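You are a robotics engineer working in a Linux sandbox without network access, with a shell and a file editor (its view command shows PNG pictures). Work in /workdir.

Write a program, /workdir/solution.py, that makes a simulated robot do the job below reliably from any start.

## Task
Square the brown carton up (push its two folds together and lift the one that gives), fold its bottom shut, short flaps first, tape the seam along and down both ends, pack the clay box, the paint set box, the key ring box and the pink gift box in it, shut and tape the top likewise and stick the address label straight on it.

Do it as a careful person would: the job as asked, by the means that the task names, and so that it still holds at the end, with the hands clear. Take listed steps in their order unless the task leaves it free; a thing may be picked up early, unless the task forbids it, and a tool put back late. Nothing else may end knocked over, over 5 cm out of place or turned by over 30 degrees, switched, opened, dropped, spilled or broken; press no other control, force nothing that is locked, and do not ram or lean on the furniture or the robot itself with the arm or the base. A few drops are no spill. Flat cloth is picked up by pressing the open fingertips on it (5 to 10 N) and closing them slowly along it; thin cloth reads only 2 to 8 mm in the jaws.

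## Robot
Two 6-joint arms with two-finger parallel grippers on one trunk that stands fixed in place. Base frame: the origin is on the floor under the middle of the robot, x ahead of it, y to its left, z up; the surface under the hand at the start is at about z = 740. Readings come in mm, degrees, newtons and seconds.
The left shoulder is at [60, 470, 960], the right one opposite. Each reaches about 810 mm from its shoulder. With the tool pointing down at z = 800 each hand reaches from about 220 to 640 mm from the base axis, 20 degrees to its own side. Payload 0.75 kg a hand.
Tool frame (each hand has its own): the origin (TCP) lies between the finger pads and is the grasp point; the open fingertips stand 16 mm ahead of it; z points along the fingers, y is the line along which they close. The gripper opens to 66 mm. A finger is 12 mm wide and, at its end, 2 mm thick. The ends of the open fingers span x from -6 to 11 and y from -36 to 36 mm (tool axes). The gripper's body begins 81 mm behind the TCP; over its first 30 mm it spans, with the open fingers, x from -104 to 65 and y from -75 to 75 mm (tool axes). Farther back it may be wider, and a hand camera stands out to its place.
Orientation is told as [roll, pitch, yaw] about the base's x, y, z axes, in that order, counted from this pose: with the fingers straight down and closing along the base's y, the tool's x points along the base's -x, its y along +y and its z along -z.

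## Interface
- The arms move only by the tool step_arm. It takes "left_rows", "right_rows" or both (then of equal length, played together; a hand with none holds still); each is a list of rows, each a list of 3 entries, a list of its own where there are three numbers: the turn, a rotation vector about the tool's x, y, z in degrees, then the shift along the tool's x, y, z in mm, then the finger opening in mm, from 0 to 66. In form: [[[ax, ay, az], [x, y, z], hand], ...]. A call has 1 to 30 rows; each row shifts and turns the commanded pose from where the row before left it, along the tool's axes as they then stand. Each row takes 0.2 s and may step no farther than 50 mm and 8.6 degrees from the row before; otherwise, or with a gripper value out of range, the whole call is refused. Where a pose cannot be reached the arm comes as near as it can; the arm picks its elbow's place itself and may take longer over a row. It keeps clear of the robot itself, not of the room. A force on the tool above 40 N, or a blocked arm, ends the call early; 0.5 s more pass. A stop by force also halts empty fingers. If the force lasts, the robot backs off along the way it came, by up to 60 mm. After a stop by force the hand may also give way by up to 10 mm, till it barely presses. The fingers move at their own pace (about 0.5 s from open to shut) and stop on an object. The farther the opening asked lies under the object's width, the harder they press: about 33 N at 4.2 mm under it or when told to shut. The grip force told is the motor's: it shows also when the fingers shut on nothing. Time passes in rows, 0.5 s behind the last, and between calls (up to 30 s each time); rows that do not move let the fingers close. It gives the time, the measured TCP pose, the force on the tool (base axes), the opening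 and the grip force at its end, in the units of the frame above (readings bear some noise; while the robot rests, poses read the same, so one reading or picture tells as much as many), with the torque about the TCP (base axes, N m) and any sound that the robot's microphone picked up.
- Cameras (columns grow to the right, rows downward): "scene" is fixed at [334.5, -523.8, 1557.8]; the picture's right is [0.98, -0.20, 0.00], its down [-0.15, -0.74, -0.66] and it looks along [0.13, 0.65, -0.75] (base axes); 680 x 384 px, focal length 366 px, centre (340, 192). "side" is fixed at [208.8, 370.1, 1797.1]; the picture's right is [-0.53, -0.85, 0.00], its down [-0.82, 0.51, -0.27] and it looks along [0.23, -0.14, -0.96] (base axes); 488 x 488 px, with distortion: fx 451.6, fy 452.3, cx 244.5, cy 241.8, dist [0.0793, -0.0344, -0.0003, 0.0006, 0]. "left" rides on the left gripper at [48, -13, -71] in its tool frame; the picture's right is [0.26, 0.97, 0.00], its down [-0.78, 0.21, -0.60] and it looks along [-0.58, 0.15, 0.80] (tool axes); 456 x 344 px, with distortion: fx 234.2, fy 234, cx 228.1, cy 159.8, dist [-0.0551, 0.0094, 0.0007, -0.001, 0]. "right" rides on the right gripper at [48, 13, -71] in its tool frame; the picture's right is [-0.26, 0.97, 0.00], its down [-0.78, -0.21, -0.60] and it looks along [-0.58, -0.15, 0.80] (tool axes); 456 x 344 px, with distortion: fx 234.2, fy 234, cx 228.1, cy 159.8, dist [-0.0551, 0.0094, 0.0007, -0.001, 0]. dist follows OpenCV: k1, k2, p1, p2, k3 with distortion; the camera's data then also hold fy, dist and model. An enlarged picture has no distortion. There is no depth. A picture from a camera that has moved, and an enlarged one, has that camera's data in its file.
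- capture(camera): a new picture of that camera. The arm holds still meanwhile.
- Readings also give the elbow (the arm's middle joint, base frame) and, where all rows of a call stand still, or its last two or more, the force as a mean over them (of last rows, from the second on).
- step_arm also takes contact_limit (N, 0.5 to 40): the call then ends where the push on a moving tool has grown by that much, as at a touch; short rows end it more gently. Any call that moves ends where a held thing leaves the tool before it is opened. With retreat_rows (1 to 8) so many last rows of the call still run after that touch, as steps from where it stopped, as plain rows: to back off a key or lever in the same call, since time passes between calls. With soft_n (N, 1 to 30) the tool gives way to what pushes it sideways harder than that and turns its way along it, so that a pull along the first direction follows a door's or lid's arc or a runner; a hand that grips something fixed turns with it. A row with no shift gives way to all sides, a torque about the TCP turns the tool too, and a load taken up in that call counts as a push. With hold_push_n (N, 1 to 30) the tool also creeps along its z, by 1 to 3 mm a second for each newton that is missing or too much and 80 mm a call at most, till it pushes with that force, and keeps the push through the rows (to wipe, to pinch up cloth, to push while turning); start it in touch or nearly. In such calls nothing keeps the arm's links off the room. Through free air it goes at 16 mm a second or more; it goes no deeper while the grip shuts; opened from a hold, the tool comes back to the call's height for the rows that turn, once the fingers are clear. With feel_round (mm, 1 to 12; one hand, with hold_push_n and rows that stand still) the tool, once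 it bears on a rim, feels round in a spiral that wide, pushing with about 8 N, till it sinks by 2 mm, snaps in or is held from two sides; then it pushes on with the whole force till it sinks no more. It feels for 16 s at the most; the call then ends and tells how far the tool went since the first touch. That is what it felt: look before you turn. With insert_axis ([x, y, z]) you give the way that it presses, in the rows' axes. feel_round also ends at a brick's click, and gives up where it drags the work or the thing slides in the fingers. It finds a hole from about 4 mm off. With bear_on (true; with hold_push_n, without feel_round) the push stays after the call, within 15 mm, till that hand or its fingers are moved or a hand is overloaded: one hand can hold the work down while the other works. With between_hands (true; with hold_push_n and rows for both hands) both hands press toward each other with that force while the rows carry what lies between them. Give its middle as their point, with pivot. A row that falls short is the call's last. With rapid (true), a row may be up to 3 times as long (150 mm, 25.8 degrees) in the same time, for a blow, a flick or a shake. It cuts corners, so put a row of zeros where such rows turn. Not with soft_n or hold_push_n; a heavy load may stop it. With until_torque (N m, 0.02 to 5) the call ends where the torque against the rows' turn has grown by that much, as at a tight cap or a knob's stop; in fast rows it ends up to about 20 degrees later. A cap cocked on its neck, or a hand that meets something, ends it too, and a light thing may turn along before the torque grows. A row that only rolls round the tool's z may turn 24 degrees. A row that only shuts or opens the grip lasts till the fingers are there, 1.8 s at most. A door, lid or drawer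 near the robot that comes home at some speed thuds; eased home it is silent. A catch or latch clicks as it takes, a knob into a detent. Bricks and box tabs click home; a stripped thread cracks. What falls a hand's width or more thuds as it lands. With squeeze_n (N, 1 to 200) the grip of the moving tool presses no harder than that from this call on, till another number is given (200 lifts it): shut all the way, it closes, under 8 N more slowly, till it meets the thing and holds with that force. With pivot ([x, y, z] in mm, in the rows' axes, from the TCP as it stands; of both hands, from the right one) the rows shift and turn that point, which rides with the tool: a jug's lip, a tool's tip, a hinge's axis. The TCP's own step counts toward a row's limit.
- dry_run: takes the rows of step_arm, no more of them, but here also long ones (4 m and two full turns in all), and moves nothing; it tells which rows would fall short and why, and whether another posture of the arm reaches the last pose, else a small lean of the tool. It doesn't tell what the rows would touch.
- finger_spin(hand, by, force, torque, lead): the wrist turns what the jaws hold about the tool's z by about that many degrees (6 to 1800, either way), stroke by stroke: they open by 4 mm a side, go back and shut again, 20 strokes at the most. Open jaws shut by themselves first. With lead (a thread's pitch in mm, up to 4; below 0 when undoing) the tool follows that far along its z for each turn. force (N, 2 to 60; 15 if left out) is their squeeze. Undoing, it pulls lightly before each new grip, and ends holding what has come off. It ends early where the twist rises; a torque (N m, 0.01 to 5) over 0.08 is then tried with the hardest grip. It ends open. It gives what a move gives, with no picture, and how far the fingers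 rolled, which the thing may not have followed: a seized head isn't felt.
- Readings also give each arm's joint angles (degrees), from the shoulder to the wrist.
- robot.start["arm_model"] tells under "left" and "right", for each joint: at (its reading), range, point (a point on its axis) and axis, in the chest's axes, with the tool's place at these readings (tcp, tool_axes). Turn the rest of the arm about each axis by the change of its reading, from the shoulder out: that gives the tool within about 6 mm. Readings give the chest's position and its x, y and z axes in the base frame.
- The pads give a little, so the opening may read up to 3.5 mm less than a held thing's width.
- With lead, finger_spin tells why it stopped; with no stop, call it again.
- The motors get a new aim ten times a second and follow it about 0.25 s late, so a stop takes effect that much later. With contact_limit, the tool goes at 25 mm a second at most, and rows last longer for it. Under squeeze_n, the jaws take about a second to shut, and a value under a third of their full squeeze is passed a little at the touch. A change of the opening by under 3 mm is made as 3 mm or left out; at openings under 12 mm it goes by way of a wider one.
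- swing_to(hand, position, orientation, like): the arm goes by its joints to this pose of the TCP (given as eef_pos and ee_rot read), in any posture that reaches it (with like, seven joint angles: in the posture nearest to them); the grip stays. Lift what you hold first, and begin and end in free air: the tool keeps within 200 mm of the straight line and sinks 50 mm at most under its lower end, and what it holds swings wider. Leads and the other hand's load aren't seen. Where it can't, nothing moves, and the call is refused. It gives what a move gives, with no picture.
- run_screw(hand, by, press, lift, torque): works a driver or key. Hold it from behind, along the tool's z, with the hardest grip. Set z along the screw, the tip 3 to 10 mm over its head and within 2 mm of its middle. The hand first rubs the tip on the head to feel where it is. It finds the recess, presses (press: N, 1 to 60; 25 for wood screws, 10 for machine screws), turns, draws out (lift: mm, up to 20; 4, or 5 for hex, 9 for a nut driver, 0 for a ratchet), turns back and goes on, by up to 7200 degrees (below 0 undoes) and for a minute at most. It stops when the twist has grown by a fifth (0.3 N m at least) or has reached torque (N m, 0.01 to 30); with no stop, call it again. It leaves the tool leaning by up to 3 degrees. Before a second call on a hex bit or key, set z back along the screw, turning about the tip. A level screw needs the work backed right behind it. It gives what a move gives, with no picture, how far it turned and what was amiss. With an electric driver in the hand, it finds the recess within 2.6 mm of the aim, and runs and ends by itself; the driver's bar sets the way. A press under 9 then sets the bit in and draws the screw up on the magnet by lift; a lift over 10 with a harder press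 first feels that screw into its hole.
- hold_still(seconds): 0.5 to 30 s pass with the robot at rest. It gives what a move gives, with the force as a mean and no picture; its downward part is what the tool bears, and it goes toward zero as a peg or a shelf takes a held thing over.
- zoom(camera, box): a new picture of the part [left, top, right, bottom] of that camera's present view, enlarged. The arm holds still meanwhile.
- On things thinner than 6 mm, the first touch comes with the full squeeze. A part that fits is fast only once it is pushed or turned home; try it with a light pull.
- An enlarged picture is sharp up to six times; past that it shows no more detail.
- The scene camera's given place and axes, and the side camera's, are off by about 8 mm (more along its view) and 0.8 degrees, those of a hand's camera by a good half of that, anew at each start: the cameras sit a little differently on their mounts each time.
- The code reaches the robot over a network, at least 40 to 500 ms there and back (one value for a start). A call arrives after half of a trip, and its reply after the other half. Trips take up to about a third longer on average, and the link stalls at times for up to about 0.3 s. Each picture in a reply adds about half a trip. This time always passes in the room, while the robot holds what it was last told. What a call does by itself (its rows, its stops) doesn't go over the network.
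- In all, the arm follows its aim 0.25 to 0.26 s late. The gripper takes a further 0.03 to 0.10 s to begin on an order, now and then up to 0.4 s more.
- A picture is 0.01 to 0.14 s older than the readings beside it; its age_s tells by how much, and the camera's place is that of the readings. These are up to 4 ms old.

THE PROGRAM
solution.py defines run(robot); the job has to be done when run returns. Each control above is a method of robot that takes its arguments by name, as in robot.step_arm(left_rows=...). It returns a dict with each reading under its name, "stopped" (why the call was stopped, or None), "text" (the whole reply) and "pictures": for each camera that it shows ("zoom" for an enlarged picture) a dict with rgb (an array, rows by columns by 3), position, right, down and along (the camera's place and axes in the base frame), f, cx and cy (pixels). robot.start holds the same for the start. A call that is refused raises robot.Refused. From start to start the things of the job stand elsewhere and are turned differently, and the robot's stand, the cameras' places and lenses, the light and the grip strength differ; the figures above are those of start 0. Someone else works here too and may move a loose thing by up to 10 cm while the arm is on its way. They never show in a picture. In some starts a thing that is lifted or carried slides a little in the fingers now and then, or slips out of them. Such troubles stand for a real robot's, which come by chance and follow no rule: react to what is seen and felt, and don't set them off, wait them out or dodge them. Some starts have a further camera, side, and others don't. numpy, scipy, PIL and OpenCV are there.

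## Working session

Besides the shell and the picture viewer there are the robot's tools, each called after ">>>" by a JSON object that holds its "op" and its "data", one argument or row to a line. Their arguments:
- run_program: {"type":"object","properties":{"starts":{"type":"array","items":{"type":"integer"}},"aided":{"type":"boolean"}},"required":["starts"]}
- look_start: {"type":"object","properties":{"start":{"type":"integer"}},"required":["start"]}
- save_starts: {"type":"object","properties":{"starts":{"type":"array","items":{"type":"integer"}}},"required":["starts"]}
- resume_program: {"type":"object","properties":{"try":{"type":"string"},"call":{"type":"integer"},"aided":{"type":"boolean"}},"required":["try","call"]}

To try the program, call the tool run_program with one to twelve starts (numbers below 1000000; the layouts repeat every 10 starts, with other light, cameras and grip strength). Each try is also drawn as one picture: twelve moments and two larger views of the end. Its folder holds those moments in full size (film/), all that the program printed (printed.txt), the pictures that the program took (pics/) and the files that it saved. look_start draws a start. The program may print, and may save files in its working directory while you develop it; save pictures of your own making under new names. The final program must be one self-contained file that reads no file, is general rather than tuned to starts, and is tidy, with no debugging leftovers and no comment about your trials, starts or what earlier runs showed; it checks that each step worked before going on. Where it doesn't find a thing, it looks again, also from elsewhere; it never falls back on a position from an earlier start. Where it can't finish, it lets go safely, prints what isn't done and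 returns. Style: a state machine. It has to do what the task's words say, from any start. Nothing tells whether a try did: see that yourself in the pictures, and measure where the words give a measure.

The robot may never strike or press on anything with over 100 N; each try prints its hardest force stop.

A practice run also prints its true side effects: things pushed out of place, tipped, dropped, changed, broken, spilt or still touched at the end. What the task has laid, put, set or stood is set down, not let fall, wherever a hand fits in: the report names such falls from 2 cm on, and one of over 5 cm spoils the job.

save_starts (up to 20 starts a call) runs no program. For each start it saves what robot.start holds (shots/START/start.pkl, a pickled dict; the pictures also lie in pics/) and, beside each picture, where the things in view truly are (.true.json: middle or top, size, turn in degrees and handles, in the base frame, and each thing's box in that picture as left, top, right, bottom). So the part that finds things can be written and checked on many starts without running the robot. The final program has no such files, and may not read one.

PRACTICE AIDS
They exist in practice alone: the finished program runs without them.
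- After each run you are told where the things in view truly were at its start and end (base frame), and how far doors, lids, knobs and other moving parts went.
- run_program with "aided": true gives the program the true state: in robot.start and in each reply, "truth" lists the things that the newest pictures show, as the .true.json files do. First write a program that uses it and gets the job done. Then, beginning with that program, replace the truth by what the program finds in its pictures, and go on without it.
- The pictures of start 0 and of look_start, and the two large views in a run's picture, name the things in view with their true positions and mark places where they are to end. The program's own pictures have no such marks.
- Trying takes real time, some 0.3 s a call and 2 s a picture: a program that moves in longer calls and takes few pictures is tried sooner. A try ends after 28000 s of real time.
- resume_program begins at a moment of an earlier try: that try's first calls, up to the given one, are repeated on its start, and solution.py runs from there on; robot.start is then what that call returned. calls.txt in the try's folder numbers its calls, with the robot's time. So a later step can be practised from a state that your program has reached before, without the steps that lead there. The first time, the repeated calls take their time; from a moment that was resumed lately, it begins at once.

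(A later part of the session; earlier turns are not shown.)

View /workdir/pics/m.png

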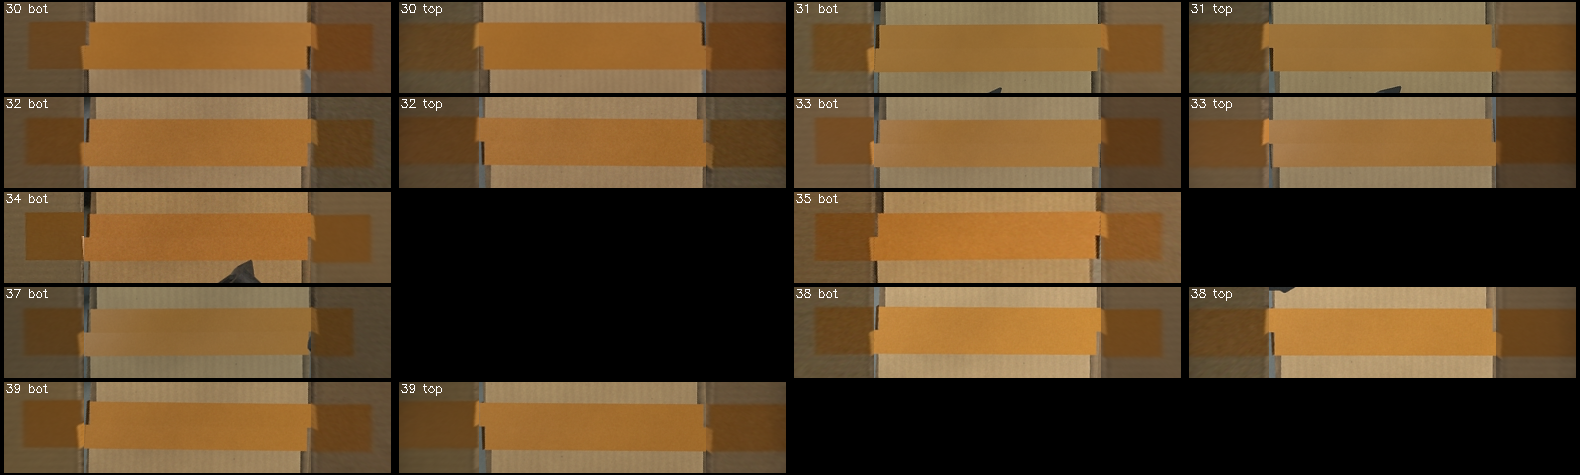

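```bash
cd /workdir/runs; for s in 37 34 39; do sed -n '/STATE tape_last_end/,/STATE return_gun/p' 102_start$s/log.txt | grep roller | head -16 | cut -c10-150 | sed -n '1,3p;8,16p' ; echo; done; for s in 30 31 32 33 34 35 37 38 39; do echo -n "$s lowest (first, last | first, last): "; awk '/STATE/{if(st!="")printf "%s ",m; st=""; if($3~/tape_first|tape_last/){st=$3;m=0}} /roller.*push 6.3/{if($8<m)m=$8}' 102_start$s/log.txt; echo; done
```

```text
 roller s 144 w -3 z -8 aim [143. -11.  69.] push 0.0 F 0.5 give 0.0 dq [ 0.2 -0.5 -0.5] o 21.8  
 roller s 123 w 0 z -13 aim [128.  -13.6  69. ] push 2.0 F 1.2 give -0.0 dq [-0.3  0.2 -0.7] o 21.8  
 roller s 109 w 3 z -12 aim [124.  -13.6  69. ] push 6.3 F 3.0 give -0.0 dq [-1.4  0.4 -1.4] o 23.8  
 roller s 58 w 2 z -9 aim [ 92.1 -19.4  66.4] push 6.3 F 0.1 give -26.5 dq [-2.7  0.3 -3.8] o 27.2  
 roller s 45 w -0 z -18 aim [ 79.2 -30.8  65.5] push 6.3 F 0.3 give -22.7 dq [-2.5  0.2 -4.8] o 25.1  
 roller s 33 w 0 z -29 aim [ 67.2 -45.   64.6] push 6.3 F 0.6 give -13.9 dq [-2.4  0.1 -5.3] o 21.8  
 roller s 17 w 3 z -21 aim [ 55.8 -61.7  63.8] push 6.3 F 1.2 give -0.0 dq [ -2.1  -0.5 -10. ] o 24.4  RIP
 roller s 11 w 0 z -44 aim [ 45.6 -62.8  62.9] push 6.3 F 0.4 give -10.9 dq [-2.5 -0.2 -5.2] o 23.4  
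 roller s -3 w 0 z -35 aim [ 33.8 -70.4  62. ] push 6.3 F 1.8 give -6.7 dq [-1.9 -0.4 -9.9] o 23.5  
 roller s 4 w 1 z -43 aim [ 24.8 -73.3  62. ] push 1.0 F 0.6 give -7.1 dq [-0.7 -0.6 -7.5] o 24.2  
 roller s 129 w 2 z -53 aim [138.  -73.3  62. ] push 0.0 F 0.7 give -10.1 dq [-0.3 -0.8 -4.3] o 24.5  
 roller s 187 w 3 z 42 aim [190.  45.  42.] push 0.0 F 1.1 give 0.0 dq [-0.5  1.  -1.6] o 23.0  

 roller s 141 w -2 z -8 aim [143. -11.  69.] push 0.0 F 0.1 give 0.0 dq [ 0.  -0.2 -0.1] o 21.8  
 roller s 125 w -1 z -18 aim [128.  -13.7  69. ] push 2.0 F 1.8 give -0.0 dq [-0.1  0.5  0. ] o 21.8  
 roller s 110 w 2 z -16 aim [124.  -13.7  69. ] push 6.3 F 3.1 give -0.0 dq [-1.3  0.8 -0.8] o 23.9  RIP
 roller s 54 w -1 z -10 aim [ 87.6 -14.8  66.4] push 6.3 F 0.3 give -29.8 dq [-2.5  0.6 -3.1] o 28.9  
 roller s 44 w 0 z -15 aim [ 75.6 -23.2  65.5] push 6.3 F 0.7 give -29.8 dq [-2.3  0.7 -3.5] o 28.3  
 roller s 34 w -0 z -24 aim [ 64.5 -33.3  64.6] push 6.3 F 1.0 give -27.3 dq [-2.2  0.6 -3.8] o 26.3  
 roller s 28 w -1 z -31 aim [ 53.9 -47.   63.8] push 6.3 F 2.8 give -18.9 dq [-1.5  0.  -5.1] o 23.0  
 roller s 11 w 2 z -26 aim [ 46.9 -64.6  62.9] push 6.3 F 1.9 give -5.0 dq [-1.8 -0.4 -9.6] o 23.1  
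 roller s -1 w 2 z -35 aim [ 38.2 -73.1  62. ] push 6.3 F 1.2 give -5.5 dq [-2.1 -0.3 -9.6] o 23.6  
 roller s 4 w 3 z -44 aim [ 28.  -74.9  62. ] push 1.0 F 1.3 give -7.6 dq [-1.  -0.2 -7.5] o 23.8  
 roller s 127 w 1 z -50 aim [138.  -74.9  62. ] push 0.0 F 0.1 give -8.4 dq [ 0.  -0.6 -4.8] o 24.3  
 roller s 187 w -1 z 40 aim [190.  45.  42.] push 0.0 F 0.0 give 0.0 dq [-0.   0.2  0.2] o 22.2  

 roller s 141 w -1 z -9 aim [143. -11.  69.] push 0.0 F 0.2 give 0.0 dq [-0.1 -0.4  0.3] o 21.8  
 roller s 127 w -1 z -16 aim [128.  -13.2  69. ] push 2.0 F 2.1 give -0.0 dq [ 0.   0.6 -0.5] o 21.8  
 roller s 125 w -1 z -14 aim [124.  -13.2  69. ] push 6.3 F 6.7 give -0.0 dq [ 0.2  0.2 -0.2] o 21.8  RIP
 roller s 123 w -1 z -25 aim [126.2 -25.2  66.4] push 6.3 F 6.1 give -0.0 dq [-0.1  0.1 -0.6] o 21.8  
 roller s 122 w 0 z -29 aim [125.8 -29.8  65.5] push 6.3 F 5.8 give -0.0 dq [-0.2  0.1 -0.4] o 21.8  RIP
 roller s 122 w 0 z -32 aim [124.8 -34.6  64.6] push 6.3 F 6.1 give -0.0 dq [-0.1  0.3 -1.4] o 21.8  
 roller s 121 w 0 z -39 aim [124.5 -39.9  63.8] push 6.3 F 5.9 give -0.0 dq [-0.2  0.1 -0.5] o 22.2  
 roller s 122 w -0 z -44 aim [123.6 -43.3  62.9] push 6.3 F 6.1 give -1.7 dq [-0.1  0.3 -0.2] o 22.2  
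 roller s 121 w -1 z -48 aim [123.3 -47.6  62. ] push 6.3 F 6.4 give -1.7 dq [ 0.   0.3 -0.7] o 22.6  
 roller s 124 w -1 z -51 aim [123.5 -46.5  62. ] push 1.0 F 1.0 give -3.4 dq [-0.   0.2  0.7] o 22.6  
 roller s 137 w -2 z -44 aim [138.  -46.5  62. ] push 0.0 F 0.1 give -3.4 dq [ 0.  -0.4 -0.2] o 22.6  
 roller s 189 w -1 z 40 aim [190.  45.  42.] push 0.0 F 0.1 give 0.0 dq [ 0.1  0.5 -0.1] o 22.6  

30 lowest (first, last | first, last): -52 -43 -49 -45 
31 lowest (first, last | first, last): -48 -44 -50 -49 
32 lowest (first, last | first, last): -49 -47 -51 -47 
33 lowest (first, last | first, last): -48 -47 -48 -48 
34 lowest (first, last | first, last): -50 -35 -51 -35 
35 lowest (first, last | first, last): -49 -44 -61 
37 lowest (first, last | first, last): -51 -44 -52 -46 
38 lowest (first, last | first, last): -49 -45 -48 -45 
39 lowest (first, last | first, last): -50 -48 -50 -47 
```

```bash
cd /workdir/runs; for s in 34 37; do awk '/STATE tape_seam/{n++} n==1' 102_start$s/log.txt | sed -n '/push 4.6/,/STATE flip/p' | grep -vE "NOTE|L158[0-9]|L1590|L16[2-9]" | cut -c1-150 | sed -n '1,13p;24,32p'; echo; done; awk '/STATE tape_last_end/{n++} n==2' 102_start34/log.txt | grep roller | cut -c1-120; grep -E "L160[6-9] l" 102_start3[0-9]/log.txt | grep -E "F\[.* [12][0-9]\]" | cut -c10-100
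```

```text
193       roller s 105 w -1 z 8 aim [105.   11.2  38.8] push 4.6 F 0.1 give 0.0 dq [0.  0.2 0.5] o 22.0  
195   L1612 l e[-1.7 -0.1  4.4] o0.0 F[ 2 -2  4] q[54 66]
196   L1613 l e[-1.8  0.1  1.9] o0.0 F[ 2  0 24] q[55 66]
197   L1614 r e[-1.  -0.7  1.2] o21.8 F[  2 -13  -4] q[ 80 -51]
197       roller s 141 w -1 z 31 aim [140.  30.  60.] push 0.0 F 0.4 give 0.0 dq [ 0.2 -0.   0.2] o 21.8  
197 STATE tape_last_end t 406.4 tries 0
198       roller s 141 w -2 z -8 aim [143. -11.  69.] push 0.0 F 0.1 give 0.0 dq [ 0.  -0.2 -0.1] o 21.8  
199       roller s 125 w -1 z -18 aim [128.  -13.7  69. ] push 2.0 F 1.8 give -0.0 dq [-0.1  0.5  0. ] o 21.8  
200       roller s 110 w 2 z -16 aim [124.  -13.7  69. ] push 6.3 F 3.1 give -0.0 dq [-1.3  0.8 -0.8] o 23.9  RIP
201       roller s 112 w 1 z -15 aim [117.7  -6.1  69. ] push 6.3 F 4.3 give -8.8 dq [-0.8  0.6  1.7] o 26.7  RIP
202       roller s 127 w 1 z -16 aim [113.7   3.1  69. ] push 6.3 F 7.2 give -20.6 dq [0.4 0.7 5.1] o 28.9  RIP
203       roller s 76 w 2 z 10 aim [115.5   6.   68.1] push 6.3 F 1.6 give -29.8 dq [-3.3  0.7 -2.7] o 29.1  RIP
204       roller s 67 w -0 z 0 aim [99.6 -4.4 67.2] push 6.3 F 0.3 give -30.7 dq [-2.5  0.6 -2.8] o 28.9  
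217       roller s 149 w -1 z 49 aim [150.  50.  10.] push 0.0 F 0.5 give 0.0 dq [ 0.2 -0.  -0.2] o 22.2  
217 STATE return_gun t 452.9 tries 0
223    note tape gun [ 406.  -422.1    0.   768.3] [519.0, -163.0, 1091.0] 45.0
225 STATE inspect_tape t 476.9 tries 0
227    fit 1 [ 406.6 -425.6   -1.5  767.4] doubt [0.6 0.2 0.2 1.7] share 0.98 114
227    note tape gun [ 406.6 -425.6   -1.5  767.4] [455.0, -408.0, 769.0] -1.0
233    fit 4 [420.4 -39.5 140.6  87.2 100.   82.7 100.6  80.7] doubt [0.2 0.2 0.1 0.3] share 0.81 465
233    truth C[366.0, -96.0, 866.0] y-39.0 t90 fbf=90 lbf=102 Bbf=90 rbf=101 lw=87 Bw=92 rw=87 ftf=0
239    gaps 0

206       roller s 103 w 0 z 9 aim [105.   10.3  38.8] push 4.6 F 0.7 give 0.0 dq [-0.3  0.  -0.2] o 22.0  
208   L1612 l e[-0.9 -0.3  4.4] o0.0 F[1 0 4] q[55 67]
209   L1613 l e[-0.7 -0.2  2.3] o0.0 F[ 1  3 25] q[55 66]
210   L1614 r e[-0.3 -0.5  1.4] o21.8 F[  1 -14  -4] q[ 76 -52]
210       roller s 141 w -1 z 30 aim [140.  30.  60.] push 0.0 F 0.1 give 0.0 dq [ 0.1 -0.2  0.1] o 21.8  
210 STATE tape_last_end t 495.4 tries 0
211       roller s 144 w -3 z -8 aim [143. -11.  69.] push 0.0 F 0.5 give 0.0 dq [ 0.2 -0.5 -0.5] o 21.8  
212       roller s 123 w 0 z -13 aim [128.  -13.6  69. ] push 2.0 F 1.2 give -0.0 dq [-0.3  0.2 -0.7] o 21.8  
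213       roller s 109 w 3 z -12 aim [124.  -13.6  69. ] push 6.3 F 3.0 give -0.0 dq [-1.4  0.4 -1.4] o 23.8  
214       roller s 111 w 2 z -14 aim [117.3  -7.4  69. ] push 6.3 F 4.0 give -8.4 dq [-0.9  0.5  1.1] o 26.3  RIP
215       roller s 121 w 0 z -15 aim [112.8   0.5  69. ] push 6.3 F 6.3 give -18.9 dq [-0.   0.3  3.7] o 28.7  
216       roller s 90 w 2 z 13 aim [112.7   3.3  68.1] push 6.3 F 2.1 give -29.0 dq [-1.8  0.1 -3.2] o 28.1  RIP
217       roller s 73 w 2 z -2 aim [104.4 -10.3  67.2] push 6.3 F 0.2 give -26.5 dq [-2.6  0.3 -3.5] o 28.1  
230       roller s 146 w 3 z 51 aim [150.  50.  10.] push 0.0 F 1.0 give 0.0 dq [-0.4  0.4 -1.4] o 23.0  
230 STATE return_gun t 547.6 tries 0
236    note tape gun [ 424.8 -430.5   -2.2  764.7] [516.0, -161.0, 1093.0] 50.0
238 STATE inspect_tape t 574.2 tries 0
240    fit 1 [ 427.6 -431.8   -3.   767.5] doubt [0.6 0.2 0.2 1.5] share 0.97 113
240    note tape gun [ 427.6 -431.8   -3.   767.5] [473.0, -420.0, 769.0] -4.0
246    fit 4 [418.5 -39.9 139.9  87.4 100.   83.3 100.1  59.5] doubt [0.3 0.2 0.2 0.3] share 0.67 383
246    truth C[361.0, -98.0, 866.0] y-40.0 t90 fbf=90 lbf=111 Bbf=90 lw=87 rbf=113 Bw=92 rw=87 ftf=1
252    gaps 0

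439       roller s 142 w -0 z -10 aim [143. -11.  69.] push 0.0 F 0.3 give 0.0 dq [-0.1 -0.4  0.3] o 21.8  
440       roller s 127 w -0 z -14 aim [128.  -12.2  69. ] push 2.0 F 1.9 give -0.0 dq [-0.   0.5 -0.4] o 21.8  
441       roller s 110 w 2 z -13 aim [124.  -12.2  69. ] push 6.3 F 3.3 give -0.0 dq [-1.3  0.6 -1. ] o 24.0  
442       roller s 113 w 1 z -14 aim [118.1  -5.   69. ] push 6.3 F 4.4 give -9.2 dq [-0.8  0.7  1.5] o 26.9  RIP
443       roller s 130 w -1 z -12 aim [114.3   4.1  69. ] push 6.3 F 8.0 give -21.4 dq [0.7 0.5 4.9] o 28.9  RIP
444       roller s 82 w 2 z 9 aim [117.7   5.3  68.1] push 6.3 F 0.8 give -29.8 dq [-3.   0.2 -2. ] o 29.0  
445       roller s 70 w -0 z -1 aim [103.5  -5.1  67.2] push 6.3 F 0.2 give -30.2 dq [-2.6  0.3 -2.8] o 28.9  
446       roller s 59 w 0 z -9 aim [ 91.4 -14.9  66.4] push 6.3 F 0.5 give -29.8 dq [-2.5  0.5 -3.5] o 28.9  
447       roller s 47 w -1 z -17 aim [ 79.8 -23.4  65.5] push 6.3 F 0.8 give -29.8 dq [-2.3  0.6 -3.9] o 28.3  
448       roller s 36 w 1 z -22 aim [ 68.7 -33.2  64.6] push 6.3 F 0.8 give -27.3 dq [-2.3  0.4 -4.3] o 26.5  
449       roller s 34 w 1 z -30 aim [ 57.7 -46.7  63.8] push 6.3 F 3.1 give -19.7 dq [-1.4  0.  -5.1] o 23.3  
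450       roller s 25 w 6 z -27 aim [ 51.2 -64.2  62.9] push 6.3 F 3.6 give -6.3 dq [-1.1 -0.6 -8.9] o 22.8  RIP
451       roller s 26 w 7 z -35 aim [ 45.9 -74.5  62. ] push 6.3 F 5.3 give -4.2 dq [-0.4 -0.6 -9.4] o 24.0  
452       roller s 34 w 5 z -51 aim [ 43.9 -74.1  62. ] push 1.0 F 0.6 give -9.2 dq [-0.2 -0.4 -4.8] o 24.0  
30/log.txt:443   L1608 l e[ 3.4  0.9 -0.1] o65.9 F[ 2 -3 -6] q[93 29]
34/log.txt:431   L1608 l e[-1.8  4.3 -2.7] o66.0 F[ 0  0 -7] q[95 29]
37/log.txt:446   L1608 l e[ 1.6  1.4 -1.6] o65.9 F[ 0 -1 -8] q[95 29]
38/log.txt:514   L1608 l e[0.6 3.2 2.9] o65.9 F[ 6 -5 -5] q[96 28]
39/log.txt:431   L1608 l e[-1.5  1.  -1.8] o65.9 F[ 1 -2 -6] q[94 29]
```

```bash
cd /workdir/dev; ls; wc -l src/*.py; cat mk.sh; cat sub.py
```

```text
b.sh
base.py
cal.py
ctl.py
dry.py
dry2.py
dry_extra.py
fitarm.py
fitsag.py
fitsag2.py
fitsag3.py
fold.py
geo.py
gun.py
insp.py
kin.py
l.sh
mk.sh
mos.py
off.py
plan.py
s1.py
s10.py
s2.py
s3.py
s4.py
s5.py
s6.py
s7.py
s8.py
s9.py
src
sub.py
t1.py
t10.py
t11.py
t12.py
t13.py
t14.py
t15.py
t16.py
t17.py
t18.py
t19.py
t2.py
t20.py
t21.py
t22.py
t23.py
t24.py
t25.py
t26.py
t27.py
t28.py
t29.py
t3.py
t30.py
t31.py
t32.py
t33.py
t34.py
t35.py
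t36.py
t37.py
t38.py
t39.py
t4.py
t40.py
t41.py
t42.py
t43.py
t44.py
t45.py
t46.py
t47.py
t48.py
t49.py
t5.py
t50.py
t51.py
t52.py
t53.py
t54.py
t55.py
t6.py
t60.py
t61.py
t62.py
t63.py
t64.py
t65.py
t66.py
t67.py
t68.py
t69.py
t7.py
t70.py
t71.py
t72.py
t73.py
t74.py
t8.py
t9.py
tt.py
u1.py
v1.py
v10.py
v11.py
v12.py
v13.py
v14.py
v15.py
v16.py
v2.py
v3.py
v4.py
v5.py
v6.py
v7.py
v8.py
v9.py
vis.py
wrap.py
wrap2.py
  176 src/a_geo.py
  207 src/b_arm.py
  110 src/c_plan.py
  382 src/d_see.py
  165 src/e_rig.py
  155 src/f_hands.py
  688 src/g_job.py
    4 src/z_run.py
 1887 total
#!/bin/bash
cd /workdir/dev; cat src/*.py "$@" > ../solution.py
import os
os.chdir('/workdir/dev/src')
def sub(f,a,b,n=1):
    f={'a':'a_geo.py','b':'b_arm.py','c':'c_plan.py','d':'d_see.py','e':'e_rig.py','f':'f_hands.py','g':'g_job.py','z':'z_run.py'}.get(f,f)
    s=open(f).read(); assert a in s,(f,a); assert n==0 or s.count(a)==1,('many',s.count(a),a); open(f,'w').write(s.replace(a,b))
def between(f,a,b,new):
    f={'a':'a_geo.py','b':'b_arm.py','c':'c_plan.py','d':'d_see.py','e':'e_rig.py','f':'f_hands.py','g':'g_job.py','z':'z_run.py'}.get(f,f)
    s=open(f).read(); i=s.index(a); j=s.index(b,i+1) if b else len(s); open(f,'w').write(s[:i]+new+s[j:])
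```

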